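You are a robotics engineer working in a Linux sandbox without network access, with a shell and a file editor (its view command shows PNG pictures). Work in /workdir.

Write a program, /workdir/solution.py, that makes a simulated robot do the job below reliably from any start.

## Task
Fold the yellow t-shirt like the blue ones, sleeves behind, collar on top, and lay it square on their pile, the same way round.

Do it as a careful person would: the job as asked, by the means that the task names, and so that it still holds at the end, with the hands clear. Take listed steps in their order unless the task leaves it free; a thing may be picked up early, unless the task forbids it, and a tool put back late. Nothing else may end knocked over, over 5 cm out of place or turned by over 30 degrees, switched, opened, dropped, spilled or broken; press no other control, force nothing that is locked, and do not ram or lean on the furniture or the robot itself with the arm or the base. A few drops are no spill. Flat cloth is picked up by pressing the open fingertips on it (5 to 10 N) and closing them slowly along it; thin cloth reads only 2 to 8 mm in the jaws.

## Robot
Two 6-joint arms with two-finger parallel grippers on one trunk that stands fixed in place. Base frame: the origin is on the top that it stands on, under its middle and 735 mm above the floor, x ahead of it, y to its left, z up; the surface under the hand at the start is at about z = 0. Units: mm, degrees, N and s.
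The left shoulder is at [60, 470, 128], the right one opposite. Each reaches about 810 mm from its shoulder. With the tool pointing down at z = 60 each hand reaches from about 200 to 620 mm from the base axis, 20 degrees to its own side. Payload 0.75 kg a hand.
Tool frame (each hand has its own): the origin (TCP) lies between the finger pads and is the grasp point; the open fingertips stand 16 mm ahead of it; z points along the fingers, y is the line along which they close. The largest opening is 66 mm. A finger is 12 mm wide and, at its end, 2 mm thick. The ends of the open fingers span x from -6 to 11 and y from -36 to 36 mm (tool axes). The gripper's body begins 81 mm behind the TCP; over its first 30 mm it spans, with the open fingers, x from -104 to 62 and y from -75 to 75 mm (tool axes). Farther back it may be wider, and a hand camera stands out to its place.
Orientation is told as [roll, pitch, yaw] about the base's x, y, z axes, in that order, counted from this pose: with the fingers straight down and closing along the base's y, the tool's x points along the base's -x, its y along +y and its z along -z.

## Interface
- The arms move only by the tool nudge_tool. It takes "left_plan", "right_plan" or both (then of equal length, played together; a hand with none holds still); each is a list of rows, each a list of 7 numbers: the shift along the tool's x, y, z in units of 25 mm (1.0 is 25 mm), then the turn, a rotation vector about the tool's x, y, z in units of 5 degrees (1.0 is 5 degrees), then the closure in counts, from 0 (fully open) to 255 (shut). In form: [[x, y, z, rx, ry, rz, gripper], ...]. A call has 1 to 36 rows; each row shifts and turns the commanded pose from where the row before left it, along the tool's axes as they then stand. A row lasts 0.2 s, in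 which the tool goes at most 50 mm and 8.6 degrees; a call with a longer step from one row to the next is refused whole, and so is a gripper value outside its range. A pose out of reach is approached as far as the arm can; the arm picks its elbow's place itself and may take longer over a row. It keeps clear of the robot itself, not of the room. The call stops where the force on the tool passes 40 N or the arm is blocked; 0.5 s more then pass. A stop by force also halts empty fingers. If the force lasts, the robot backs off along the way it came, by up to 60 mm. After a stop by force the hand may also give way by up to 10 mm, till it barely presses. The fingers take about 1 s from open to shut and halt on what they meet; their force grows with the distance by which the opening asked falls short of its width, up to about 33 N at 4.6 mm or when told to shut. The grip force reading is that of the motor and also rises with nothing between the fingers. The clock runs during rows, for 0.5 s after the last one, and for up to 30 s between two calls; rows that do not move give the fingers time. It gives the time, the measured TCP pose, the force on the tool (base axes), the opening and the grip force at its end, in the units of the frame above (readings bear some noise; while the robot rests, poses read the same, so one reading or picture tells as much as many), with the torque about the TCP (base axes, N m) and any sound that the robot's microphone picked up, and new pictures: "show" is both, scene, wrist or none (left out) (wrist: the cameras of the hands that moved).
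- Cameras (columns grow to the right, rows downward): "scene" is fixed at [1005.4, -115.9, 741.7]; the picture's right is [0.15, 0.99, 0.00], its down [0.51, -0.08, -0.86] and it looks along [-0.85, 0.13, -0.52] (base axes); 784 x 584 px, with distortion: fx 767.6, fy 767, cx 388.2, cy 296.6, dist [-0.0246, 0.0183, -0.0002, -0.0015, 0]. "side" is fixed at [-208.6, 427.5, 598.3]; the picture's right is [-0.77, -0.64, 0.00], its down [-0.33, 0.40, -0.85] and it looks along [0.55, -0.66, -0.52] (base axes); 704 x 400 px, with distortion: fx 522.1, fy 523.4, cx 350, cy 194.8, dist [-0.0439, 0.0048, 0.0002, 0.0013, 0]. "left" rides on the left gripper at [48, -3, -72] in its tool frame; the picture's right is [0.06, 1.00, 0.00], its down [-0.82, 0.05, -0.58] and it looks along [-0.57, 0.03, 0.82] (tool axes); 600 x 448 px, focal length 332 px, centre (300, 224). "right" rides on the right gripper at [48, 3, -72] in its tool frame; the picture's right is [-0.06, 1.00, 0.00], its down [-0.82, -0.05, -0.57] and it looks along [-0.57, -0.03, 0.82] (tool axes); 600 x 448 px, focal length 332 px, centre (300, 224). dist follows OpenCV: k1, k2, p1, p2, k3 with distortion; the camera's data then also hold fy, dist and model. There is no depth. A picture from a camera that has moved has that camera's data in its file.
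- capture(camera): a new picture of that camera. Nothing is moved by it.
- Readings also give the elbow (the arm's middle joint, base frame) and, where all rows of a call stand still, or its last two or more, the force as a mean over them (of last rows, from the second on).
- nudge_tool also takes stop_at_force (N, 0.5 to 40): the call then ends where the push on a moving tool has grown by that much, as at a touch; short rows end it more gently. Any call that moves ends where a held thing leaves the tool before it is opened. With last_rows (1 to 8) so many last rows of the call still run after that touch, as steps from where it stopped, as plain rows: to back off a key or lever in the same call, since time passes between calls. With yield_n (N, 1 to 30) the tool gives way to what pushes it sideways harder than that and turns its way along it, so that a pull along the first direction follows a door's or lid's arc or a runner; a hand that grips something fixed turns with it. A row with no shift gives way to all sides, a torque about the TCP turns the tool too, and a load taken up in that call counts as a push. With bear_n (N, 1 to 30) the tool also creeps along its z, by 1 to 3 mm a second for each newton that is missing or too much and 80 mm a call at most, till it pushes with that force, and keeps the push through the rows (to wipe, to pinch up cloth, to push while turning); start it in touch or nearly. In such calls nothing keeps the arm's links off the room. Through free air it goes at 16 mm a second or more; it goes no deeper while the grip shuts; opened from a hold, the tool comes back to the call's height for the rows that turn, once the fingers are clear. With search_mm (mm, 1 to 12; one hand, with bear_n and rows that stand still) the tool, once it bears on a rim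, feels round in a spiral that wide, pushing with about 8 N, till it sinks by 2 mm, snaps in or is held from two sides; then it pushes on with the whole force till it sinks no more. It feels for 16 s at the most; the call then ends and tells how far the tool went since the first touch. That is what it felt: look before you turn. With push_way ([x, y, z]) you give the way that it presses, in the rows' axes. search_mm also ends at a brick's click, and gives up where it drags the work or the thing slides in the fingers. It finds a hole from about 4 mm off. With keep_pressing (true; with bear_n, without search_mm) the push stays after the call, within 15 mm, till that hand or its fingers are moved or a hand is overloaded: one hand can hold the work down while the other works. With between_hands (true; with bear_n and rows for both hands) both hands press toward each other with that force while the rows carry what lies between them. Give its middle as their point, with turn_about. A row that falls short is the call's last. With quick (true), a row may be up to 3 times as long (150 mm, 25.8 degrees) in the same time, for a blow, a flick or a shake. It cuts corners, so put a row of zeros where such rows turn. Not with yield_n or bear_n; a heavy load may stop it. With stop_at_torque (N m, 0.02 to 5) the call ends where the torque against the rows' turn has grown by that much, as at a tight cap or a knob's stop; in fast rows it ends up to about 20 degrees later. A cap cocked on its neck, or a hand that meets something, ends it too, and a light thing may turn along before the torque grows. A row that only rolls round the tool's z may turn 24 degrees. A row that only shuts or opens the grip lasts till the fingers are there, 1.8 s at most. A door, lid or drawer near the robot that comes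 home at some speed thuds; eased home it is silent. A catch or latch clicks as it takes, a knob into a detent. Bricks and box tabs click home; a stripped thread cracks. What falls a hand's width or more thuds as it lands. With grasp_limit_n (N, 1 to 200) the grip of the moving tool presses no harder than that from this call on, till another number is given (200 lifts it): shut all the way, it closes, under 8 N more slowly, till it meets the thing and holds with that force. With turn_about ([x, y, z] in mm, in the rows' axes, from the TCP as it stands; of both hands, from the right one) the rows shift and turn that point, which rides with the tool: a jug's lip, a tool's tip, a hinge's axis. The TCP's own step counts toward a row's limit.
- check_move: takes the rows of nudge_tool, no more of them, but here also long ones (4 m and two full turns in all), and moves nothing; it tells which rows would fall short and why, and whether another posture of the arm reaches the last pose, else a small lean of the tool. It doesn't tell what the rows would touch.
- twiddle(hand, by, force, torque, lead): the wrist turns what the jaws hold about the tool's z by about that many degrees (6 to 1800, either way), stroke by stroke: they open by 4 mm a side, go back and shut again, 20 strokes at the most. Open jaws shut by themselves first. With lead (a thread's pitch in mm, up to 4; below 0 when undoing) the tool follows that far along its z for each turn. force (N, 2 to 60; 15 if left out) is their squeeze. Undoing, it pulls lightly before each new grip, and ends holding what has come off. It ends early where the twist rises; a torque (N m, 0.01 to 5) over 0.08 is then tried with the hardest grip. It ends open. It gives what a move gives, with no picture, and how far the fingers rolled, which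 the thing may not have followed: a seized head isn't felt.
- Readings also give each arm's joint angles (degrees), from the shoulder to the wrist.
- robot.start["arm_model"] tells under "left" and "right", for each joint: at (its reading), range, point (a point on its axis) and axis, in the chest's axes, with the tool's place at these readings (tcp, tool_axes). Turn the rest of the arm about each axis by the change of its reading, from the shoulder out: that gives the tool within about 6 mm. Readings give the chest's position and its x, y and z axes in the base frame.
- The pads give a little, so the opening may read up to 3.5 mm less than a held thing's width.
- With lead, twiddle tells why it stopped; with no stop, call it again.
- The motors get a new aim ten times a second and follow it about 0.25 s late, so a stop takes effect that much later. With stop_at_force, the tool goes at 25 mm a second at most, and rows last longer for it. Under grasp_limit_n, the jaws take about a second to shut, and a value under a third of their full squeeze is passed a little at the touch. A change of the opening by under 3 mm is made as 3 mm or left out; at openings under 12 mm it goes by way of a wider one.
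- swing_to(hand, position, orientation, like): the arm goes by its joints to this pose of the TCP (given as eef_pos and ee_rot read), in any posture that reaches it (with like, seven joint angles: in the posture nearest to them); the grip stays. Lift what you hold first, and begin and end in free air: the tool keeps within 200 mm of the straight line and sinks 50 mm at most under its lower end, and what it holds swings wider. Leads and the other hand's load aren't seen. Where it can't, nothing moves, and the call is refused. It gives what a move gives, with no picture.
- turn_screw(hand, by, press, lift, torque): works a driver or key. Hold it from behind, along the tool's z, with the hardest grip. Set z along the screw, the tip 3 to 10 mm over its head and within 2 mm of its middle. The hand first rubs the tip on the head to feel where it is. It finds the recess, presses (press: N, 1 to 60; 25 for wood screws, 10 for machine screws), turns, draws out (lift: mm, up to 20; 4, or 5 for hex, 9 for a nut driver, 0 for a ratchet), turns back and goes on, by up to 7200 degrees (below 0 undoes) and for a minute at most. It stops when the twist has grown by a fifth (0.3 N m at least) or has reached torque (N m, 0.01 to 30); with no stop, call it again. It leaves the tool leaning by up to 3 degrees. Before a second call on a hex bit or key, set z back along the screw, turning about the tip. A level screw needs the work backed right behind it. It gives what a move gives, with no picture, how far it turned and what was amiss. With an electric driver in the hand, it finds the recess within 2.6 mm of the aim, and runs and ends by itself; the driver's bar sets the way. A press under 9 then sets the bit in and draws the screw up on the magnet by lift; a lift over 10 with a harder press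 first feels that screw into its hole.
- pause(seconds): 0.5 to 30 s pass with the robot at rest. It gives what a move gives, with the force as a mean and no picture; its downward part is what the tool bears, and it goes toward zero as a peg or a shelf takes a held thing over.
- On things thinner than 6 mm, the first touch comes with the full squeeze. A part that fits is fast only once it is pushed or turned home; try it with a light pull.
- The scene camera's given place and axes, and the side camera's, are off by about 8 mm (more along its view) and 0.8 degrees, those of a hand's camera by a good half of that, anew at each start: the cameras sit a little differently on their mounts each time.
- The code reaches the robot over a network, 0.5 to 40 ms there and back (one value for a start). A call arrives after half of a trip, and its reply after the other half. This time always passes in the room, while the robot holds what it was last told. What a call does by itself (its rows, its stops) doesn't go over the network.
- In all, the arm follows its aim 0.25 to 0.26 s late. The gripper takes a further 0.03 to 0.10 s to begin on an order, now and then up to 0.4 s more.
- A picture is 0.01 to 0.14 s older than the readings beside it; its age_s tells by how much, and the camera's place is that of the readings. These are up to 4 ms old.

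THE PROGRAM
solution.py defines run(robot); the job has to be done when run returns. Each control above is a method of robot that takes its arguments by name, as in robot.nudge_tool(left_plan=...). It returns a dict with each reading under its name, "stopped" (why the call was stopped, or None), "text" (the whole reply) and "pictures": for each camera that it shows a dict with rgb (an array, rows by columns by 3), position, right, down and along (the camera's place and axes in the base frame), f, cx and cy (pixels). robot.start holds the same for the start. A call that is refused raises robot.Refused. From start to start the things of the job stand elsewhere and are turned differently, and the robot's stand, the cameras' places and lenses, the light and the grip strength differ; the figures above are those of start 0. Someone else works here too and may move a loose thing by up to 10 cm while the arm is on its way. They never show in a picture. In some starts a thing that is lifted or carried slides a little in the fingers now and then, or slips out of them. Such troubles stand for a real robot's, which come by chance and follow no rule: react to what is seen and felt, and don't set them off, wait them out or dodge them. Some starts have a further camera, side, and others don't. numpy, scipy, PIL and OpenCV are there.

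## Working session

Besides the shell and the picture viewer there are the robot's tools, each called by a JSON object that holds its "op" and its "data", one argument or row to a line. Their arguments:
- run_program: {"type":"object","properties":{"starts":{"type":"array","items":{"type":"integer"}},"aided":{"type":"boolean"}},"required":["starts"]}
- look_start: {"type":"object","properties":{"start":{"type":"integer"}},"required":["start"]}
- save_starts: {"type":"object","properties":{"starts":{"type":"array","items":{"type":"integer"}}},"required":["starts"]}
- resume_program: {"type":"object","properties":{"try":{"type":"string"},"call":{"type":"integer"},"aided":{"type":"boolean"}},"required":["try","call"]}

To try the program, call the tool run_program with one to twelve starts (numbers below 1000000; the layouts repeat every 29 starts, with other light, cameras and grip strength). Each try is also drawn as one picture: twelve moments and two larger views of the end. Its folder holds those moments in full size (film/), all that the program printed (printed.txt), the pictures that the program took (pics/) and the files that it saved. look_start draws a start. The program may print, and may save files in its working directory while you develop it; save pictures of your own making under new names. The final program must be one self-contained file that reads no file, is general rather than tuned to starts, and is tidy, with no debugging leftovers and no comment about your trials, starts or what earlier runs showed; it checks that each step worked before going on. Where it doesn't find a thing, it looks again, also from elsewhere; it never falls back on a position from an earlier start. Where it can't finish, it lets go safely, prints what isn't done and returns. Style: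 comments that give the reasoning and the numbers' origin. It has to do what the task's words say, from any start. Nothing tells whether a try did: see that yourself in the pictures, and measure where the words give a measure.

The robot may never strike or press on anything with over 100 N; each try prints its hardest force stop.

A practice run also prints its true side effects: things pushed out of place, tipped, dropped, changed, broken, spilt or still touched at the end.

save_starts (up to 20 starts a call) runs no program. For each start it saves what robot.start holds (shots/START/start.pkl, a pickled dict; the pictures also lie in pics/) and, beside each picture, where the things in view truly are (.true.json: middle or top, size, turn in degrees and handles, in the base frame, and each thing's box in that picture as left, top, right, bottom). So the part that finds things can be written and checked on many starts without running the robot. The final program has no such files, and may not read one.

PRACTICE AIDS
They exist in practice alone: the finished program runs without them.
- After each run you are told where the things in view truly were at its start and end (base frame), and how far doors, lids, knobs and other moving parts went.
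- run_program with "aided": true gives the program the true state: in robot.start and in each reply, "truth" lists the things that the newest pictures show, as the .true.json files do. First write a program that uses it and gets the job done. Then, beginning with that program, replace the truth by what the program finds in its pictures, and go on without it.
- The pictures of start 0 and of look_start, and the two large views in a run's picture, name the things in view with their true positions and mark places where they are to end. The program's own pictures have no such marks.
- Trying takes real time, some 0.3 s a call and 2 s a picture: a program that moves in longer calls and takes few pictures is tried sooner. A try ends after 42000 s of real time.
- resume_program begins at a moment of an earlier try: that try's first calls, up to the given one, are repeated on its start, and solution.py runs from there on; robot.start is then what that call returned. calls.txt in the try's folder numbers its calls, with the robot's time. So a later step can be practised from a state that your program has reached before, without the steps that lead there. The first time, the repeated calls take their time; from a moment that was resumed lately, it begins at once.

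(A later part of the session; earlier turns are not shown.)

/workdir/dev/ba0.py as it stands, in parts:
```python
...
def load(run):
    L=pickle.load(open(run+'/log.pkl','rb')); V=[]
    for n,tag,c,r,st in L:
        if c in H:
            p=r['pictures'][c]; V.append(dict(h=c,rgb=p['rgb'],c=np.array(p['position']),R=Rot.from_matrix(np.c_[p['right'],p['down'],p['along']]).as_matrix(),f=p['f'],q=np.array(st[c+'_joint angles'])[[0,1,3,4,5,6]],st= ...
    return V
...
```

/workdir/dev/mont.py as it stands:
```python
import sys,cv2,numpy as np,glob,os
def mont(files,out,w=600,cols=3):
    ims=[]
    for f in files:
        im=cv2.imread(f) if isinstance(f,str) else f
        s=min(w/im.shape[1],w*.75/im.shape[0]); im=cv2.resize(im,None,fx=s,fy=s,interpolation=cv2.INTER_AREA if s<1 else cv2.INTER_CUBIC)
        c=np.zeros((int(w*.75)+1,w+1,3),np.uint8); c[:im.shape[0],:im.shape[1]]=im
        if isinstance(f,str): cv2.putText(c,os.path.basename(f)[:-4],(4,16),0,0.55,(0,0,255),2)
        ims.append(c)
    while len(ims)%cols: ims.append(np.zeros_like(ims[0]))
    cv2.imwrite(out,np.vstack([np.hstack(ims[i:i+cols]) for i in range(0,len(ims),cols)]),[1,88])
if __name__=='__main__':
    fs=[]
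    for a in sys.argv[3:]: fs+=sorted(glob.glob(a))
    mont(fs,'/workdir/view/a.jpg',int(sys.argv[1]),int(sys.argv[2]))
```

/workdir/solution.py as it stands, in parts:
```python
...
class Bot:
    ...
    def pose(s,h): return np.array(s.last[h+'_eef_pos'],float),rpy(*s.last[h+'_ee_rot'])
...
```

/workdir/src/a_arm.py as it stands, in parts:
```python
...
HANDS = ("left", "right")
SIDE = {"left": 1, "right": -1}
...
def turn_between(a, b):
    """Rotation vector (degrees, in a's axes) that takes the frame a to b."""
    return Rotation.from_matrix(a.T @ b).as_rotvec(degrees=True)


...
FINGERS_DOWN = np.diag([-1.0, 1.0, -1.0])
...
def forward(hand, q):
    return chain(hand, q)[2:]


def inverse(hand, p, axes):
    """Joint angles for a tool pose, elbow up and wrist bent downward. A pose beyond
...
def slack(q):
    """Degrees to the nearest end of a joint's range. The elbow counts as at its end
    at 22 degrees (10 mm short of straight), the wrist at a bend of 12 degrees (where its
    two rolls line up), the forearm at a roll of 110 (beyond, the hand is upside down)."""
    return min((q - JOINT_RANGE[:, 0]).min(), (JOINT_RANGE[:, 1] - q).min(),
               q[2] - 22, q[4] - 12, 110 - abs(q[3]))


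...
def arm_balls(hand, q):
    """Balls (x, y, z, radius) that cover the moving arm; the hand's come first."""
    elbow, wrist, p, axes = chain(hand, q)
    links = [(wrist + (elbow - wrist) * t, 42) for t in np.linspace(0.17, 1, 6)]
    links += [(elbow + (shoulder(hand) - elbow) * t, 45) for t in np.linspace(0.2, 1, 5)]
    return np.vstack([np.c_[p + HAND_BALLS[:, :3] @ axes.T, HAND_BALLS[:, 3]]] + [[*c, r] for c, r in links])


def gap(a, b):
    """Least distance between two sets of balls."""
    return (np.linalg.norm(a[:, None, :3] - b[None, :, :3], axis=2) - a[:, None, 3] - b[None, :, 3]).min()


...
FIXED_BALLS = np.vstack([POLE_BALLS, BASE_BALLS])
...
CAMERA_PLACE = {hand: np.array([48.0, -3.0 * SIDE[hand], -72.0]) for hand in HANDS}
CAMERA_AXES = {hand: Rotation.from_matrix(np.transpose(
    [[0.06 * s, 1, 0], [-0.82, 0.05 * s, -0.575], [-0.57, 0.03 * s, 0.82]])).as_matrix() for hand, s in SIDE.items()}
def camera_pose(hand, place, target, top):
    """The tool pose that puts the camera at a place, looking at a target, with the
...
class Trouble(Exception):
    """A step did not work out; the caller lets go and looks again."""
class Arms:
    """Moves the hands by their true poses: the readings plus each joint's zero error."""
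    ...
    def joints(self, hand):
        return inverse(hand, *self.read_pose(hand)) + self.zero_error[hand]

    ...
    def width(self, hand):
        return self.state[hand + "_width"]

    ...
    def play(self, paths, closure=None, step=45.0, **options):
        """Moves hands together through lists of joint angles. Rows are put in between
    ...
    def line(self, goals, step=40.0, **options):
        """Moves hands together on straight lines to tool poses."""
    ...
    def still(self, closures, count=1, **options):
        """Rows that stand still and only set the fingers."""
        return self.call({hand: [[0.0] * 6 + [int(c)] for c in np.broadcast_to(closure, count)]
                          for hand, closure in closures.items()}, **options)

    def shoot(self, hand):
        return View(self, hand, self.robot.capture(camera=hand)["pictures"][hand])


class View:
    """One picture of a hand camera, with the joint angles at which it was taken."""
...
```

View /workdir/view/a.jpg

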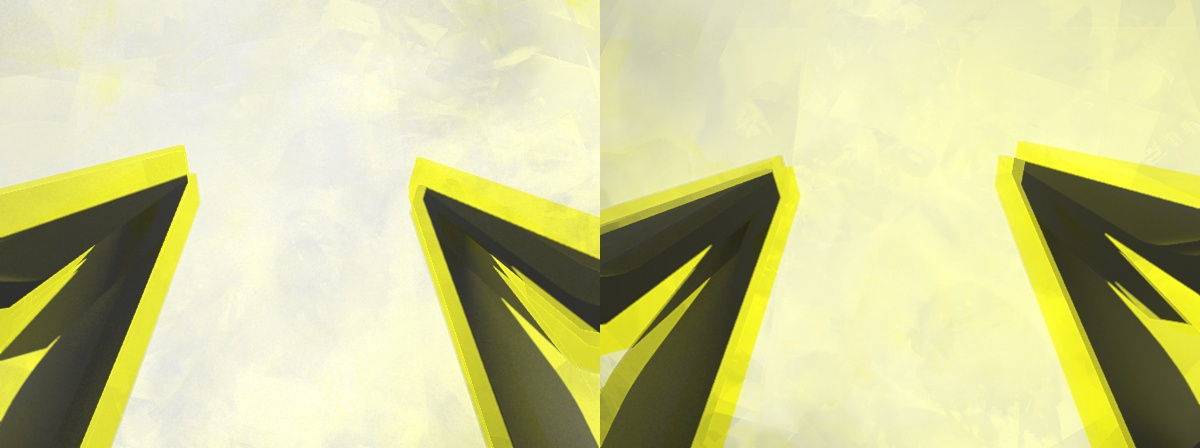

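```bash
cd /workdir/dev; cat > design.py <<'E'
import sys; sys.path.insert(0,'/workdir/src')
from a_arm import *
rng=np.random.default_rng(0)
pts=np.r_[np.c_[rng.uniform(100,400,40),rng.uniform(-250,250,40),rng.uniform(0,70,40)],np.c_[rng.uniform(-40,40,4),rng.uniform(-40,40,4),rng.uniform(0,70,4)],
  np.c_[rng.uniform(900,1800,15),rng.uniform(-1500,1500,15),np.full(15,-735)],np.c_[rng.uniform(-900,-400,10),rng.uniform(-1500,1500,10),rng.uniform(-700,100,10)]]
def proj(h,q,x,P):
    p,R=forward(h,q+x[:6]); c=p+R@(CAMERA_PLACE[h]+x[6:9]); A=R@CAMERA_AXES[h]@Rotation.from_rotvec(x[9:12],degrees=True).as_matrix()
    l=(P-c)@A; return l[:,:2]/np.maximum(l[:,2:],1)*332+[300,224]
def vis(u): 
    a=np.abs(u[:,0]-300); return (a<300)&(u[:,1]>0)&(u[:,1]<448)&((u[:,1]<140+np.maximum(a-110,0)*.3)|(a<95+(u[:,1]-180)*.33))
cands=[]
while len(cands)<400:
    c=np.array([rng.uniform(180,460),rng.uniform(130,400),rng.uniform(290,640)]); tg=[rng.uniform(150,350),rng.uniform(-120,120),0]
    p,R=camera_pose('left',c,tg,rng.uniform(-180,180)); q=np.round(inverse('left',p,R)/5)*5
    B=arm_balls('left',q)
    if slack(q)<8 or (B[:,1]-B[:,3]).min()<45 or (B[:10,2]-B[:10,3]).min()<190 or gap(B[:10],FIXED_BALLS)<70 or (B[:,0]+B[:,3]).max()>520: continue
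    n=24+3*len(pts); Hm=np.zeros((n,n)); ok=True
    for k,h in enumerate(HANDS):
        u=proj(h,q,np.zeros(12),pts); m=vis(u)
        if m[:40].sum()<22: ok=False;break
        Jx=np.stack([(proj(h,q,np.eye(12)[i]*1e-3,pts)-u)/1e-3 for i in range(12)],-1)
        Jp=np.stack([(proj(h,q,np.zeros(12),pts+np.eye(3)[i]*1e-2)-u)/1e-2 for i in range(3)],-1)
        J=np.zeros((len(pts),2,n)); J[:,:,12*k:12*k+12]=Jx
        for i in range(len(pts)): J[i,:,24+3*i:27+3*i]=Jp[i]
        J=J[m].reshape(-1,n); Jq=Jx[m].reshape(-1,12)[:,:6]
        W=np.linalg.inv(np.eye(len(J))*1.0+Jq@Jq.T*.1**2); Hm+=J.T@W@J
    if ok: cands.append((q,Hm.astype(np.float32)))
spread=np.tile([1.0,0.6,0.6,2,2,2,3,3,3,.4,.4,.4],2); H0=np.diag(np.r_[spread**-2,np.full(3*len(pts),1e-7)])
G=[]
for k,h in enumerate(HANDS):
  for p in ([300,0,16],[400,200*SIDE[h],16],[150,150*SIDE[h],16],[350,420*SIDE[h],16]):
    q=inverse(h,np.array(p,float),FINGERS_DOWN); g=np.zeros((3,24)); g[:,12*k:12*k+6]=np.stack([(forward(h,q+np.eye(6)[i]*1e-3)[0]-forward(h,q)[0])/1e-3 for i in range(6)],1); G.append(g)
G=np.vstack(G)
def sd(Hm):
    S=Hm[:24,:24]-Hm[:24,24:]@np.linalg.solve(Hm[24:,24:],Hm[24:,:24]); return np.sqrt(np.diag(G@np.linalg.inv(S)@G.T))
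sel=[]
for it in range(20):
    if len(sel)==10: sel.pop(0)
    Hs=H0+sum(cands[i][1].astype(float) for i in sel)
    e=[(sd(Hs+c[1])**2).mean() if i not in sel else 1e9 for i,c in enumerate(cands)]; sel.append(int(np.nanargmin(e)))
print(sd(H0+sum(cands[i][1].astype(float) for i in sel)).reshape(-1,3).round(1))
Q=np.array([cands[i][0] for i in sel]); 
best=min((np.abs(np.diff(np.vstack([[20,0,80,0,100,20],Q[list(o)]]),axis=0)).max(1).sum(),tuple(o)) for o in [np.argsort(s*Q[:,5]+w*Q[:,3]+rng.normal(0,25,10)) for s in (1,-1) for w in (0,1,-1) for _ in range(500)])
for q in Q[list(best[1])]: print(q.astype(int).tolist(),forward('left',q)[0].round())
E
timeout 550 python3 design.py
```

```text
[[0.6 0.5 0.7]
 [0.4 0.5 0.5]
 [0.4 0.5 0.4]
 [0.5 0.4 0.4]
 [0.6 0.5 0.6]
 [0.4 0.5 0.5]
 [0.4 0.5 0.4]
 [0.5 0.4 0.4]]
[40, 15, 65, 15, 105, -30] [344. 167. 262.]
[85, 5, 50, -50, 110, -115] [233. 139. 456.]
[75, -50, 140, -30, 45, -65] [193. 247. 244.]
[85, -30, 115, -50, 65, -60] [224. 189. 335.]
[-30, -50, 140, 80, 110, 90] [187. 330. 334.]
[-10, 5, 75, 75, 100, 120] [443. 345. 418.]
[20, 15, 85, 60, 85, 125] [406. 161. 249.]
[50, -30, 130, 35, 40, 100] [215. 170. 235.]
[55, -35, 125, 50, 35, 125] [183. 141. 334.]
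[25, -60, 150, 65, 40, 140] [213. 270. 275.]
```

```bash
cd /workdir; cat > src/b_see.py <<'E'


# ------------------------------------------------------------------ seeing
# Everything is read from a top view of the table that is put together from hand pictures.

CELL = 2.0                                   # mm a cell of the top view
MAP_X, MAP_Y = np.arange(-220, 780, CELL), np.arange(-780, 780, CELL)
MAP_POINTS = np.stack(np.broadcast_arrays(MAP_X[:, None], MAP_Y[None, :]), -1)


def cells(xy):
    """(column, row) in the top view, as OpenCV counts them."""
    xy = np.asarray(xy, float)
    return np.stack([xy[..., 1] - MAP_Y[0], xy[..., 0] - MAP_X[0]], -1) / CELL


def places(cell):
    cell = np.asarray(cell, float)
    return np.stack([cell[..., 1] * CELL + MAP_X[0], cell[..., 0] * CELL + MAP_Y[0]], -1)


def sample(grid, xy):
    """The top view's values at places on the table."""
    c = np.rint(cells(xy)).astype(int)
    return grid[np.clip(c[..., 1], 0, grid.shape[0] - 1), np.clip(c[..., 0], 0, grid.shape[1] - 1)]


def disc(radius):
    size = 2 * int(radius) + 1
    return cv2.getStructuringElement(cv2.MORPH_ELLIPSE, (size, size))


def largest_patch(mask):
    count, labels, stats, _ = cv2.connectedComponentsWithStats(mask.astype(np.uint8))
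    return labels == 1 + np.argmax(stats[1:, cv2.CC_STAT_AREA]) if count > 1 else np.zeros(mask.shape, bool)


def own_fingers(views):
    """The pixels that a camera's own open fingers hide: those that stay dark in all views."""
    light = np.percentile([v.rgb.max(2) for v in views], 85, axis=0)
    dark = cv2.morphologyEx((light < 0.55 * np.median(light[:100])).astype(np.uint8), cv2.MORPH_OPEN, disc(3))
    mask = np.zeros_like(dark)
    middle = dark.shape[1] // 2
    for half in (np.s_[:, :middle], np.s_[:, middle:]):
        finger = np.zeros_like(dark)
        finger[half] = largest_patch(dark[half])
        if finger.any():
            cv2.fillConvexPoly(mask, cv2.convexHull(cv2.findNonZero(finger)), 1)
    return cv2.dilate(mask, disc(5)) > 0


def mark_clear(arms, view, fingers):
    """Notes on the view which pixels no part of the robot can hide."""
    other = OTHER[view.hand]
    hidden = fingers.astype(np.uint8)
    for *centre, radius in arm_balls(other, view.read[other] + arms.zero_error[other]):
        depth = (centre - view.place) @ view.axes[:, 2]
        distance = np.linalg.norm(centre - view.place)
        if depth > 0.4 * distance:       # else it is far outside the picture
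            cv2.circle(hidden, tuple(np.int32(view.pixels(np.array(centre)))),
                       int((radius + 12) * view.f * distance / depth ** 2), 1, -1)
    view.clear = hidden == 0


def balanced(view):
    """The picture divided by the white of the table, which takes out the colour cast."""
    rgb = cv2.GaussianBlur(view.rgb.astype(np.float32), (0, 0), 0.6)
    low, high = rgb.min(2), rgb.max(2)
    pale = view.clear & (low > 0.68 * high)
    pale &= high >= np.percentile(high[pale], 50) if pale.any() else False
    return rgb / (np.median(rgb[pale], axis=0) if pale.any() else np.float32(200))


def project(view, image, height):
    """An image of the view laid on the level plane at this height, and how well each cell
    is seen: 0 where hidden, and the more, the nearer and the more from above."""
    points = np.dstack([MAP_POINTS, np.full(MAP_POINTS.shape[:2], height)])
    pixels = view.pixels(points).astype(np.float32)
    seen = cv2.remap(view.clear.astype(np.float32), pixels, None, cv2.INTER_LINEAR) > 0.99
    distance = np.linalg.norm(points - view.place, axis=2)
    quality = seen * (view.place[2] - height) / distance * (500.0 / distance) ** 2
    return cv2.remap(image, pixels, None, cv2.INTER_LINEAR), quality.astype(np.float32)


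def top_view(views, height=2.0):
    """The balanced colours of each cell from the view that sees it best."""
    colour = np.zeros(MAP_POINTS.shape[:2] + (3,), np.float32)
    best = np.zeros(MAP_POINTS.shape[:2], np.float32)
    for view in views:
        laid, quality = project(view, balanced(view), height)
        colour[quality > best] = laid[quality > best]
        best = np.maximum(best, quality)
    return colour, best > 0
E
cat > src/c_move.py <<'E'


# ------------------------------------------------------------------ moving

# Poses (joint angles, the same for both arms) that spread each joint widely while the
# camera keeps the middle of the table in view: that tells the zero errors apart.
CALIBRATION_POSES = np.array([
    [40, 15, 65, 15, 105, -30], [85, 5, 50, -50, 110, -115], [75, -50, 140, -30, 45, -65],
    [85, -30, 115, -50, 65, -60], [-30, -50, 140, 80, 110, 90], [-10, 5, 75, 75, 100, 120],
    [20, 15, 85, 60, 85, 125], [50, -30, 130, 35, 40, 100], [55, -35, 125, 50, 35, 125],
    [25, -60, 150, 65, 40, 140]], float)
# Out of the way: over the table's end, fingers 300 mm up.
REST_POSE = np.array([15, -20, 90, 0, 95, 0], float)


def clearance(joints, floor):
    """The least room that the arms have: to each other, the robot's fixed parts, and a
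    level floor at this height."""
    balls = {hand: arm_balls(hand, q) for hand, q in joints.items()}
    room = [gap(*balls.values())] if len(balls) > 1 else []
    for b in balls.values():
        room += [gap(b[:-5], FIXED_BALLS), (b[:-5, 2] - b[:-5, 3]).min() - floor]
    return min(room)


def travel(arms, goals, floor=110.0):
    """Takes empty hands to joint angles through free air: straight there if that is
    clear, else one after the other, else by way of the rest pose."""
    now = {hand: arms.joints(hand) for hand in HANDS}
    end = {**now, **goals}

    def resting(pose, hands):
        # The wrist may go on rolling toward its goal meanwhile.
        return {h: np.r_[REST_POSE[:5], (now[h][5] + end[h][5]) / 2] if h in hands else pose[h] for h in HANDS}

    routes = [[end]] + [[{**now, hand: end[hand]}, end] for hand in goals]
    routes += [[resting(now, goals), end]] + [[resting(now, HANDS), end]]
    routes += [[resting(now, HANDS), resting(end, [hand]), end] for hand in HANDS]

    def room(route):
        return min(clearance({h: a[h] + (b[h] - a[h]) * t for h in HANDS}, floor)
                   for a, b in zip([now] + route, route) for t in np.linspace(0, 1, 9))

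    enough = min(15.0, clearance(now, floor) - 3, clearance(end, floor) - 3)
    route = next((r for r in routes if room(r) >= enough), None) or max(routes, key=room)
    moving = [h for h in HANDS if any(np.abs(pose[h] - now[h]).max() > 0.5 for pose in route)]
    if moving and not arms.play({h: [pose[h] for pose in route] for h in moving}):
        raise Trouble("an arm was stopped on its way")


class Eyes:
    """Takes the hand pictures."""

    def __init__(self, arms):
        self.arms = arms
        self.fingers = {}

    def tour(self, poses):
        views = []
        for goals in poses:
            travel(self.arms, goals)
            views += [self.arms.shoot(hand) for hand in goals]
        for hand in HANDS:
            if hand not in self.fingers:
                self.fingers[hand] = own_fingers([v for v in views if v.hand == hand])
        for view in views:
            mark_clear(self.arms, view, self.fingers[view.hand])
        return views

    def calibrate(self):
        views = self.tour([{hand: q for hand in HANDS} for q in CALIBRATION_POSES])
        return views, calibrate(self.arms, views)

    def survey(self):
        poses = []
        for place, target, top in (([250, 190, 560], [270, 110, 0], -110), ([330, 170, 560], [310, 260, 0], -125)):
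            poses.append({hand: inverse(hand, *camera_pose(hand, np.multiply(place, [1, s, 1]), np.multiply(target, [1, s, 1]), top * s))
                          for hand, s in SIDE.items()})
        return self.tour(poses)
E
cat > dev/harness.py <<'E'
# ---- development harness
import os, pickle, time, re, sys
T0=time.time()
START=int(re.search(r'start(\d+)',os.getcwd()).group(1)) if re.search(r'start(\d+)',os.getcwd()) else -1
def log(*a):
    with open('log.txt','a') as f: print(*a,file=f)
np.set_printoptions(precision=1,suppress=True,linewidth=200)
class Spy:
    def __init__(s,robot): s.r=robot; s.start=robot.start; s.Refused=robot.Refused; s.n=0; s.truth=robot.start.get('truth'); s.t=0
    def __getattr__(s,name):
        def f(**kw):
            t=time.time(); r=getattr(s.r,name)(**kw); s.n+=1
            if r.get('truth'): s.truth=r['truth']
            if name!='capture':
                hs=[h for h in HANDS if h+'_plan' in kw]
                odd=[x[:150] for x in r['text'].split('\n') if not re.match(r'(t:|left_|right_|chest|(left|right) joints allow)',x)]
                log(f"  c{s.n} t={r['t']} (+{r['t']-s.t:.1f} sim, {time.time()-t:.0f} real)",len(kw.get(hs[0]+'_plan')) if hs else name,{k:v for k,v in kw.items() if 'plan' not in k} or '',*[f"{h[0]}:{np.round(r[h+'_eef_pos']).astype(int).tolist()} F{np.round(r[h+'_ft_force']).astype(int).tolist()} w{r[h+'_width']}" for h in hs],odd or '')
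                s.t=r['t']
            return r
        return f
def shirt_truth(robot):
    return ([t for t in robot.truth or [] if 'yellow' in t['name']] or [None])[0]
def save_top(name,colour):
    cv2.imwrite(name+'.jpg',np.clip(colour[::-1,::-1,::-1]*215,0,255).astype(np.uint8))
def snap(robot,tag,cams=('scene','side')):
    for c in cams:
        r=robot.capture(camera=c); cv2.imwrite(f's{robot.n:03d}_{tag}_{c}.jpg',np.asarray(r['pictures'][c]['rgb'])[...,::-1])
    t=shirt_truth(robot)
    log(tag,'call',robot.n,{k:t[k] for k in ('own_corners','neck','lies_open','top_z')} if t else '')
def dump(name,obj):
    pickle.dump(obj,open(name+'.pkl','wb'))
def vdump(name,views): dump(name,[v.__dict__ for v in views])
def vload(name):
    out=[]
    for d in pickle.load(open(name,'rb')):
        v=View.__new__(View); v.__dict__.update(d); out.append(v)
    return out
def setup(robot,fresh=False):
    robot=Spy(robot); arms=Arms(robot); eyes=Eyes(arms); f=f'/workdir/cal/{START}.pkl'
    if os.path.exists(f) and not fresh:
        arms.zero_error,arms.mount_error,eyes.fingers=pickle.load(open(f,'rb'))
        arms.closure={h:0 if arms.width(h)>20 else 255 for h in HANDS}
    else:
        t=time.process_time(); views,share=eyes.calibrate(); log('calib',share,len(views),time.process_time()-t,arms.zero_error,arms.mount_error)
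        os.makedirs('/workdir/cal',exist_ok=True); pickle.dump((arms.zero_error,arms.mount_error,eyes.fingers),open(f,'wb')); vdump('calviews',views)
    return robot,arms,eyes
E
cat > dev/e3.py <<'E'
def run(robot):
    robot,arms,eyes=setup(robot,True)
    views=eyes.survey(); vdump('v0',views); save_top('top0',top_view(views)[0])
    snap(robot,'start',('scene',)); log(robot.truth)
    # touch tests on bare table
    for hand in HANDS:
        pile=[t for t in robot.truth if 'blue' in t['name']]
        for xy in ([400,60*SIDE[hand]],[450,250*SIDE[hand]],[300,400*SIDE[hand]],[140,230*SIDE[hand]],[330,560*SIDE[hand]]):
            if any(np.linalg.norm(np.array(t['centre'][:2])-xy)<(200 if 'blue' in t['name'] else 190) for t in robot.truth): continue
            travel(arms,{hand:inverse(hand,at(xy,150),FINGERS_DOWN),OTHER[hand]:REST_POSE})
            arms.line({hand:(at(xy,TIP+20),FINGERS_DOWN)}); arms.line({hand:(at(xy,TIP+6),FINGERS_DOWN)})
            log('hover',hand,xy,arms.pose(hand)[0],turn_between(FINGERS_DOWN,arms.pose(hand)[1]))
            arms.still({hand:0},3,bear_n=6)
            log('touch',hand,xy,arms.pose(hand)[0],turn_between(FINGERS_DOWN,arms.pose(hand)[1]))
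            arms.line({hand:(at(xy,150),FINGERS_DOWN)})
E
cat > dev/mk.sh <<'E'
#!/bin/bash
cd /workdir; cat src/[a-y]_*.py dev/harness.py "$@" > solution.py; python3 -m py_compile solution.py && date
E
chmod +x dev/mk.sh; dev/mk.sh dev/e3.py; cd dev; python3 - <<'E'
import sys; sys.path.insert(0,'/workdir')
from solution import *
for place, target, top in (([250, 190, 560], [270, 110, 0], -110), ([330, 170, 560], [310, 260, 0], -125)):
    q=inverse('left',*camera_pose('left',np.array(place,float),target,top)); print(q,slack(q),clearance({h:q for h in HANDS},110))
print(forward('left',REST_POSE)[0])
for a,b in zip(CALIBRATION_POSES,CALIBRATION_POSES[1:]): print([round(clearance({h:a+(b-a)*t for h in HANDS},110)) for t in np.linspace(0,1,7)])
E
```

```text
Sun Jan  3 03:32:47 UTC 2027
[ 36.   -1.7  51.7  40.8 107.1 121.3] 18.933498335077218 201.959471948945
[ 33.2  26.6 -41.8  47.4 139.7 124.2] -63.754684786230676 201.37464940342505
[337.1 395.7 340.1]
[135, 107, 84, 85, 105, 110, 93]
[93, 124, 144, 161, 179, 170, 114]
[114, 130, 145, 160, 175, 165, 153]
[153, 143, 102, 90, 104, 105, 89]
[89, 134, 179, 201, 202, 202, 202]
[202, 202, 198, 177, 155, 134, 112]
[112, 117, 120, 119, 116, 112, 107]
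[107, 119, 126, 134, 143, 152, 162]
[162, 153, 144, 131, 112, 93, 76]
```

```bash
cd /workdir/dev; cat > design2.py <<'E'
import sys; sys.path.insert(0,'/workdir')
from solution import *
rng=np.random.default_rng(0)
g=np.stack(np.meshgrid(np.arange(0,620,25.),np.arange(-620,621,25.),0.,indexing='ij'),-1).reshape(-1,3)
wt=np.where(np.abs(g[:,1])<420,1,.3)*np.where((g[:,0]>60)&(g[:,0]<540),1,.4)*(np.hypot(g[:,0]-60,np.abs(g[:,1])-470)>130)
def qual(q):
    out=[]
    for h in HANDS:
        p,R=forward(h,q); c=p+R@CAMERA_PLACE[h]; l=(g-c)@(R@CAMERA_AXES[h]); u=l[:,:2]/np.maximum(l[:,2:],1)*332+[300,224]
        a=np.abs(u[:,0]-300); v=(a<285)&(u[:,1]>12)&(u[:,1]<436)&((u[:,1]<130+np.maximum(a-115,0)*.28)|(a<88+(u[:,1]-180)*.33))
        d=g-c; dist=np.linalg.norm(d,axis=1); B=arm_balls(OTHER[h],q)
        t=(B[:,:3]-c)@(d/dist[:,None]).T; perp=np.sqrt(np.maximum(((B[:,:3]-c)**2).sum(1)[:,None]-t**2,0))
        v&=~((perp<B[:,3:]+15)&(t>0)).any(0)
        out.append(v*(c[2]/dist)**3*(500/dist)**1)
    return np.array(out)
def ok(q):
    B=arm_balls('left',q); return slack(q)>6 and (B[:,1]-B[:,3]).min()>25 and clearance({h:q for h in HANDS},230)>30 and (B[:,0]+B[:,3]).max()<540
def score(Q):
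    m=np.vstack([qual(q) for q in Q]); m=np.sort(m,0); return (wt*(np.sqrt(m[-1])+.4*(m[-1]>0)+.25*np.sqrt(m[-2]))).sum()/wt.sum()-0.0003*sum(np.abs(a-b).max() for a,b in zip(Q,Q[1:]))
for N in (1,2,3):
  res=[]
  for trial in range(5):
    Q=[]
    while len(Q)<N:
        q=inverse('left',*camera_pose('left',np.array([rng.uniform(200,400),rng.uniform(150,350),rng.uniform(420,600)]),[300,rng.uniform(-50,200),0],rng.uniform(-180,180)))
        if ok(q): Q.append(q)
    Q=np.array(Q); s=score(Q)
    for it in range(1200*N):
        Q2=Q.copy(); i=rng.integers(N); Q2[i]=np.round(Q2[i]+rng.normal(0,1,6)*rng.choice([2,5,15])*[1,1,1,1,1,2])
        if ok(Q2[i]) and (s2:=score(Q2))>s: Q,s=Q2,s2
    res.append((s,Q))
  s,Q=max(res,key=lambda r:r[0]); m=np.vstack([qual(q) for q in Q]).max(0)
  print(N,[round(r[0],2) for r in res],(wt*(m>0)).sum()/wt.sum(),Q.astype(int).tolist(),[forward('left',q)[0].round() for q in Q])
E
timeout 550 python3 design2.py
```

```text
1 [np.float64(1.12), np.float64(1.15), np.float64(1.16), np.float64(1.14), np.float64(1.14)] 0.9858441287087336 [[88, -11, 41, -36, 102, -164]] [array([184., 207., 579.])]
2 [np.float64(1.36), np.float64(1.39), np.float64(1.35), np.float64(1.38), np.float64(1.39)] 0.973124738821563 [[69, -15, 77, -18, 83, -139], [50, -10, 77, -29, 97, -125]] [array([244., 161., 419.]), array([344., 281., 382.])]
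3 [np.float64(1.43), np.float64(1.5), np.float64(1.38), np.float64(1.5), np.float64(1.49)] 0.9986941078144589 [[32, 11, 44, -26, 114, -162], [69, -14, 93, -32, 93, -117], [64, 4, 67, -15, 76, -147]] [array([432., 332., 402.]), array([267., 226., 323.]), array([311.,  69., 360.])]
```

```bash
cd /workdir; python3 - <<'E'
s=open('src/c_move.py').read()
i=s.index('    def survey(self):')
s=s[:i]+'''    def survey(self):
        return self.tour([{hand: q for hand in HANDS} for q in SURVEY_POSES])
'''
s=s.replace('# Out of the way','''# Poses from which the two cameras between them see the whole table past their fingers.
SURVEY_POSES = np.array([[69, -15, 77, -18, 83, -139], [50, -10, 77, -29, 97, -125]], float)
# Out of the way''')
open('src/c_move.py','w').write(s)
E
dev/mk.sh dev/e3.py
```

```text
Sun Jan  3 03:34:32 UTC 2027
```

{"op": "run_program", "data": {
  "starts": [10,8,4,26,3,0,20,21,9,13,1,24],
  "aided": true
}}

```text
start 10: the program ran to its end; ended at 80 s after 64 calls; force stops 0; side effects: none; picture: runs/007_start10/film.png
truly, at the start (base frame, mm): yellow t-shirt middle [216.0, 73.0, 31.0], its own corners (two of the hem, then the upper outer ends) [[192.0, 50.0, 8.0], [218.0, 54.0, 1.0], [305.0, 18.0, 1.0], [151.0, 153.0, 2.0]], the middle of its top edge [249.0, 106.0, 2.0], 22% lying open; folded blue t-shirt middle [249.0, -233.0, 31.0], turned -102.0 degrees; folded blue t-shirt middle [251.0, -236.0, 10.0], turned -103.0 degrees
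truly, at the end (base frame, mm): yellow t-shirt middle [216.0, 73.0, 31.0], its own corners (two of the hem, then the upper outer ends) [[192.0, 50.0, 8.0], [218.0, 54.0, 1.0], [305.0, 18.0, 1.0], [151.0, 153.0, 2.0]], the middle of its top edge [249.0, 106.0, 2.0], 22% lying open; folded blue t-shirt middle [249.0, -233.0, 31.0], turned -102.0 degrees; folded blue t-shirt middle [251.0, -236.0, 10.0], turned -103.0 degrees

start 8: the program ran to its end; ended at 83 s after 64 calls; force stops 0; side effects: none; picture: runs/007_start8/film.png
truly, at the start (base frame, mm): yellow t-shirt middle [364.0, -190.0, 31.0], its own corners (two of the hem, then the upper outer ends) [[397.0, -193.0, 8.0], [377.0, -176.0, 1.0], [344.0, -88.0, 1.0], [349.0, -293.0, 2.0]], the middle of its top edge [317.0, -189.0, 2.0], 22% lying open; folded blue t-shirt middle [254.0, 247.0, 31.0], turned 56.0 degrees; folded blue t-shirt middle [253.0, 251.0, 10.0], turned 55.0 degrees
truly, at the end (base frame, mm): yellow t-shirt middle [364.0, -190.0, 31.0], its own corners (two of the hem, then the upper outer ends) [[397.0, -193.0, 8.0], [377.0, -176.0, 1.0], [344.0, -88.0, 1.0], [349.0, -293.0, 2.0]], the middle of its top edge [317.0, -189.0, 2.0], 22% lying open; folded blue t-shirt middle [254.0, 247.0, 31.0], turned 56.0 degrees; folded blue t-shirt middle [253.0, 251.0, 10.0], turned 55.0 degrees

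start 4: the program ran to its end; ended at 89 s after 69 calls; force stops 0; side effects: none; picture: runs/007_start4/film.png
truly, at the start (base frame, mm): yellow t-shirt middle [321.0, 76.0, 31.0], its own corners (two of the hem, then the upper outer ends) [[354.0, 82.0, 8.0], [330.0, 93.0, 1.0], [280.0, 172.0, 1.0], [328.0, -27.0, 2.0]], the middle of its top edge [274.0, 68.0, 2.0], 22% lying open; folded blue t-shirt middle [321.0, 482.0, 31.0], turned 55.0 degrees; folded blue t-shirt middle [320.0, 485.0, 10.0], turned 54.0 degrees
truly, at the end (base frame, mm): yellow t-shirt middle [321.0, 76.0, 31.0], its own corners (two of the hem, then the upper outer ends) [[354.0, 82.0, 8.0], [330.0, 93.0, 1.0], [280.0, 172.0, 1.0], [328.0, -27.0, 2.0]], the middle of its top edge [274.0, 68.0, 2.0], 22% lying open; folded blue t-shirt middle [321.0, 482.0, 31.0], turned 55.0 degrees; folded blue t-shirt middle [320.0, 485.0, 10.0], turned 54.0 degrees

start 26: the program ran to its end; ended at 96 s after 79 calls; force stops 0; side effects: none; picture: runs/007_start26/film.png
truly, at the start (base frame, mm): yellow t-shirt middle [127.0, 161.0, 31.0], its own corners (two of the hem, then the upper outer ends) [[94.0, 150.0, 8.0], [120.0, 143.0, 1.0], [181.0, 72.0, 1.0], [104.0, 261.0, 2.0]], the middle of its top edge [171.0, 176.0, 2.0], 21% lying open; folded blue t-shirt middle [179.0, -118.0, 31.0], turned -89.0 degrees
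truly, at the end (base frame, mm): yellow t-shirt middle [127.0, 161.0, 31.0], its own corners (two of the hem, then the upper outer ends) [[94.0, 150.0, 8.0], [120.0, 143.0, 1.0], [181.0, 72.0, 1.0], [104.0, 261.0, 2.0]], the middle of its top edge [171.0, 176.0, 2.0], 21% lying open

start 3: the program ran to its end; ended at 96 s after 79 calls; force stops 0; side effects: none; picture: runs/007_start3/film.png
truly, at the start (base frame, mm): yellow t-shirt middle [149.0, 183.0, 31.0], its own corners (two of the hem, then the upper outer ends) [[120.0, 166.0, 8.0], [146.0, 164.0, 1.0], [221.0, 107.0, 1.0], [106.0, 277.0, 2.0]], the middle of its top edge [190.0, 207.0, 2.0], 22% lying open; folded blue t-shirt middle [167.0, -238.0, 31.0], turned -70.0 degrees; folded blue t-shirt middle [170.0, -239.0, 10.0], turned -71.0 degrees
truly, at the end (base frame, mm): yellow t-shirt middle [149.0, 183.0, 31.0], its own corners (two of the hem, then the upper outer ends) [[120.0, 166.0, 8.0], [146.0, 164.0, 1.0], [221.0, 107.0, 1.0], [106.0, 277.0, 2.0]], the middle of its top edge [190.0, 207.0, 2.0], 22% lying open; folded blue t-shirt middle [167.0, -238.0, 31.0], turned -70.0 degrees; folded blue t-shirt middle [170.0, -239.0, 10.0], turned -71.0 degrees

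start 0: the program ran to its end; ended at 94 s after 74 calls; force stops 0; side effects: none; picture: runs/007_start0/film.png
truly, at the start (base frame, mm): yellow t-shirt middle [210.0, -41.0, 31.0], its own corners (two of the hem, then the upper outer ends) [[180.0, -57.0, 8.0], [206.0, -60.0, 1.0], [280.0, -119.0, 1.0], [169.0, 54.0, 2.0]], the middle of its top edge [251.0, -18.0, 2.0], 21% lying open; folded blue t-shirt middle [271.0, -322.0, 31.0], turned -55.0 degrees; folded blue t-shirt middle [274.0, -322.0, 10.0], turned -56.0 degrees
truly, at the end (base frame, mm): yellow t-shirt middle [210.0, -41.0, 31.0], its own corners (two of the hem, then the upper outer ends) [[180.0, -57.0, 8.0], [206.0, -60.0, 1.0], [280.0, -119.0, 1.0], [169.0, 54.0, 2.0]], the middle of its top edge [251.0, -18.0, 2.0], 21% lying open; folded blue t-shirt middle [271.0, -322.0, 31.0], turned -55.0 degrees; folded blue t-shirt middle [274.0, -322.0, 10.0], turned -56.0 degrees

start 20: the program ran to its end; ended at 83 s after 64 calls; force stops 0; side effects: none; picture: runs/007_start20/film.png
truly, at the start (base frame, mm): yellow t-shirt middle [257.0, -32.0, 31.0], its own corners (two of the hem, then the upper outer ends) [[291.0, -33.0, 8.0], [269.0, -17.0, 1.0], [231.0, 69.0, 1.0], [248.0, -136.0, 2.0]], the middle of its top edge [210.0, -33.0, 2.0], 22% lying open; folded blue t-shirt middle [303.0, 320.0, 31.0], turned 112.0 degrees; folded blue t-shirt middle [300.0, 321.0, 10.0], turned 110.0 degrees
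truly, at the end (base frame, mm): yellow t-shirt middle [257.0, -32.0, 31.0], its own corners (two of the hem, then the upper outer ends) [[291.0, -33.0, 8.0], [269.0, -17.0, 1.0], [231.0, 69.0, 1.0], [248.0, -136.0, 2.0]], the middle of its top edge [210.0, -33.0, 2.0], 22% lying open; folded blue t-shirt middle [303.0, 320.0, 31.0], turned 112.0 degrees; folded blue t-shirt middle [300.0, 321.0, 10.0], turned 110.0 degrees

start 21: the program ran to its end; ended at 96 s after 74 calls; force stops 0; side effects: none; picture: runs/007_start21/film.png
truly, at the start (base frame, mm): yellow t-shirt middle [146.0, 36.0, 31.0], its own corners (two of the hem, then the upper outer ends) [[115.0, 21.0, 8.0], [142.0, 17.0, 1.0], [213.0, -44.0, 1.0], [109.0, 132.0, 2.0]], the middle of its top edge [188.0, 57.0, 2.0], 21% lying open; folded blue t-shirt middle [271.0, -274.0, 31.0], turned -79.0 degrees; folded blue t-shirt middle [274.0, -276.0, 10.0], turned -80.0 degrees
truly, at the end (base frame, mm): yellow t-shirt middle [146.0, 36.0, 31.0], its own corners (two of the hem, then the upper outer ends) [[115.0, 21.0, 8.0], [142.0, 17.0, 1.0], [213.0, -44.0, 1.0], [109.0, 132.0, 2.0]], the middle of its top edge [188.0, 57.0, 2.0], 21% lying open; folded blue t-shirt middle [271.0, -274.0, 31.0], turned -79.0 degrees; folded blue t-shirt middle [274.0, -276.0, 10.0], turned -80.0 degrees

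start 9: the program ran to its end; ended at 98 s after 79 calls; force stops 0; side effects: none; picture: runs/007_start9/film.png
truly, at the start (base frame, mm): yellow t-shirt middle [205.0, 213.0, 31.0], its own corners (two of the hem, then the upper outer ends) [[171.0, 216.0, 8.0], [192.0, 199.0, 1.0], [224.0, 111.0, 1.0], [221.0, 316.0, 2.0]], the middle of its top edge [252.0, 211.0, 2.0], 21% lying open; folded blue t-shirt middle [161.0, -188.0, 31.0], turned -112.0 degrees; folded blue t-shirt middle [163.0, -191.0, 10.0], turned -113.0 degrees
truly, at the end (base frame, mm): yellow t-shirt middle [205.0, 213.0, 31.0], its own corners (two of the hem, then the upper outer ends) [[171.0, 216.0, 8.0], [192.0, 199.0, 1.0], [224.0, 111.0, 1.0], [221.0, 316.0, 2.0]], the middle of its top edge [252.0, 211.0, 2.0], 21% lying open; folded blue t-shirt middle [161.0, -188.0, 31.0], turned -112.0 degrees; folded blue t-shirt middle [163.0, -191.0, 10.0], turned -113.0 degrees

start 13: the program ran to its end; ended at 97 s after 79 calls; force stops 0; side effects: none; picture: runs/007_start13/film.png
truly, at the start (base frame, mm): yellow t-shirt middle [131.0, 150.0, 31.0], its own corners (two of the hem, then the upper outer ends) [[98.0, 147.0, 8.0], [121.0, 134.0, 1.0], [167.0, 52.0, 1.0], [130.0, 254.0, 2.0]], the middle of its top edge [178.0, 156.0, 2.0], 21% lying open; folded blue t-shirt middle [152.0, -234.0, 31.0], turned -66.0 degrees; folded blue t-shirt middle [156.0, -235.0, 10.0], turned -67.0 degrees
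truly, at the end (base frame, mm): yellow t-shirt middle [131.0, 150.0, 31.0], its own corners (two of the hem, then the upper outer ends) [[98.0, 147.0, 8.0], [121.0, 134.0, 1.0], [167.0, 52.0, 1.0], [130.0, 254.0, 2.0]], the middle of its top edge [178.0, 156.0, 2.0], 21% lying open; folded blue t-shirt middle [152.0, -234.0, 31.0], turned -66.0 degrees; folded blue t-shirt middle [156.0, -235.0, 10.0], turned -67.0 degrees

start 1: the program ran to its end; ended at 87 s after 69 calls; force stops 0; side effects: none; picture: runs/007_start1/film.png
truly, at the start (base frame, mm): yellow t-shirt middle [304.0, 53.0, 31.0], its own corners (two of the hem, then the upper outer ends) [[338.0, 52.0, 8.0], [316.0, 68.0, 1.0], [278.0, 153.0, 1.0], [295.0, -51.0, 2.0]], the middle of its top edge [257.0, 51.0, 2.0], 21% lying open; folded blue t-shirt middle [315.0, 444.0, 31.0], turned 82.0 degrees; folded blue t-shirt middle [313.0, 446.0, 10.0], turned 81.0 degrees
truly, at the end (base frame, mm): yellow t-shirt middle [304.0, 53.0, 31.0], its own corners (two of the hem, then the upper outer ends) [[338.0, 52.0, 8.0], [316.0, 68.0, 1.0], [278.0, 153.0, 1.0], [295.0, -51.0, 2.0]], the middle of its top edge [257.0, 51.0, 2.0], 21% lying open; folded blue t-shirt middle [315.0, 444.0, 31.0], turned 82.0 degrees; folded blue t-shirt middle [313.0, 446.0, 10.0], turned 81.0 degrees

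start 24: the program ran to its end; ended at 98 s after 79 calls; force stops 0; side effects: none; picture: runs/007_start24/film.png
truly, at the start (base frame, mm): yellow t-shirt middle [168.0, 161.0, 31.0], its own corners (two of the hem, then the upper outer ends) [[139.0, 143.0, 8.0], [166.0, 142.0, 1.0], [243.0, 88.0, 1.0], [121.0, 253.0, 2.0]], the middle of its top edge [208.0, 186.0, 2.0], 21% lying open; folded blue t-shirt middle [140.0, -228.0, 31.0], turned -94.0 degrees; folded blue t-shirt middle [142.0, -231.0, 10.0], turned -95.0 degrees
truly, at the end (base frame, mm): yellow t-shirt middle [168.0, 161.0, 31.0], its own corners (two of the hem, then the upper outer ends) [[139.0, 143.0, 8.0], [166.0, 142.0, 1.0], [243.0, 88.0, 1.0], [121.0, 253.0, 2.0]], the middle of its top edge [208.0, 186.0, 2.0], 21% lying open; folded blue t-shirt middle [140.0, -228.0, 31.0], turned -94.0 degrees; folded blue t-shirt middle [142.0, -231.0, 10.0], turned -95.0 degrees
```

```bash
cd /workdir; stat -c '%y' runs/007_*/solution.py | cut -c12-19 | tr '\n' ' '; echo; stat -c '%y' runs/007_*/log.txt | cut -c12-19| tr '\n' ' '; echo; for d in runs/007_*; do echo -n "$d $(grep calib $d/log.txt | cut -c1-11,25-34) z:"; grep '^touch' $d/log.txt | sed 's/.*\] \[\(.*\)\] \[.*/\1/' | awk '{printf " %s",$3}'; echo; done; grep -A6 -m2 hover runs/007_start10/log.txt | cut -c1-260; python3 dev/mont.py 640 3 runs/007_start{10,8,4,26,20,13}/top0.jpg
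```

```text
03:35:02 03:35:03 03:34:46 03:35:03 03:34:45 03:34:46 03:35:03 03:34:46 03:34:57 03:34:47 03:35:01 03:34:44 
03:36:20 03:36:19 03:36:03 03:36:24 03:36:03 03:36:14 03:36:27 03:36:13 03:36:17 03:36:08 03:36:15 03:36:10 
runs/007_start0 calib 0.667 20 3.3423 z: 21.7 21.6 19.4 18.3 19.8 16.4 16.4
runs/007_start1 calib 0.7480 3.384000 z: 16.8 17. 16.9 17.2 16.9 17.7
runs/007_start10 calib 0.66720 3.52732 z: 14.6 15.4 15.4 14.5 15.4
runs/007_start13 calib 0.64620 3.17269 z: 16.8 17. 16.7 16.8 13.3 13. 15.9 14.5
runs/007_start20 calib 0.803 20 3.7791 z: 14.8 14.1 15.4 17.5 15.5
runs/007_start21 calib 0.643 20 3.8973 z: 18.7 19.5 18.8 17.3 19.7 13.4 15.2
runs/007_start24 calib 0.579 20 3.1990 z: 17.3 16.7 16.4 15.8 16.4 16. 16.2 15.6
runs/007_start26 calib 0.623 20 3.7496 z: 18.2 18. 17.2 17.7 16.6 16.6 16.5 16.7
runs/007_start3 calib 0.638 20 2.9584 z: 19.7 18.9 17.9 17.7 17.6 18.3 18.1 18.3
runs/007_start4 calib 0.691 20 3.7921 z: 22.3 19.2 16.2 16.4 17.3 16.1
runs/007_start8 calib 0.733 20 3.7612 z: 15.2 16.3 16.3 15.6 13.5
runs/007_start9 calib 0.633 20 3.6003 z: 16.5 17.1 16.9 17.1 15.5 15.4 15.6 15.7
hover left [450, 250] [449.8 249.7  21.7] [ 0.5  0.  -0.1]
  c43 t=52.8 (+1.1 sim, 1 real) 3 {'bear_n': 6} l:[450, 245, 16] F[3, -3, 11] w66.0 
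touch left [450, 250] [450.4 249.2  14.6] [ 0.5  0.  -0. ]
  c44 t=54.1 (+1.3 sim, 1 real) 4  l:[448, 247, 134] F[2, 0, -5] w66.0 
  c45 t=55.6 (+1.5 sim, 1 real) 5  l:[304, 401, 157] F[7, -2, 3] w66.0 r:[330, -404, 340] F[7, 2, 7] w66.0 
  c46 t=56.7 (+1.1 sim, 1 real) 3  l:[304, 400, 42] F[1, 0, 4] w66.0 
  c47 t=57.5 (+0.8 sim, 0 real) 1  l:[302, 398, 22] F[1, 0, 5] w66.0 
hover left [300, 400] [299.7 399.2  21.3] [-0.1  0.  -0.1]
  c48 t=58.6 (+1.1 sim, 1 real) 3 {'bear_n': 6} l:[301, 398, 16] F[0, 0, 5] w66.0 
touch left [300, 400] [299.2 399.6  15.4] [-0.2  0.  -0.2]
  c49 t=59.9 (+1.3 sim, 1 real) 4  l:[299, 401, 144] F[1, -1, -4] w66.0 
  c50 t=61.2 (+1.3 sim, 1 real) 4  l:[328, 560, 153] F[-6, -2, -1] w66.0 
  c51 t=62.3 (+1.1 sim, 1 real) 3  l:[338, 562, 43] F[0, 1, 4] w66.0 
  c52 t=63.0 (+0.7 sim, 0 real) 1  l:[333, 560, 23] F[1, 1, 5] w66.0 
```

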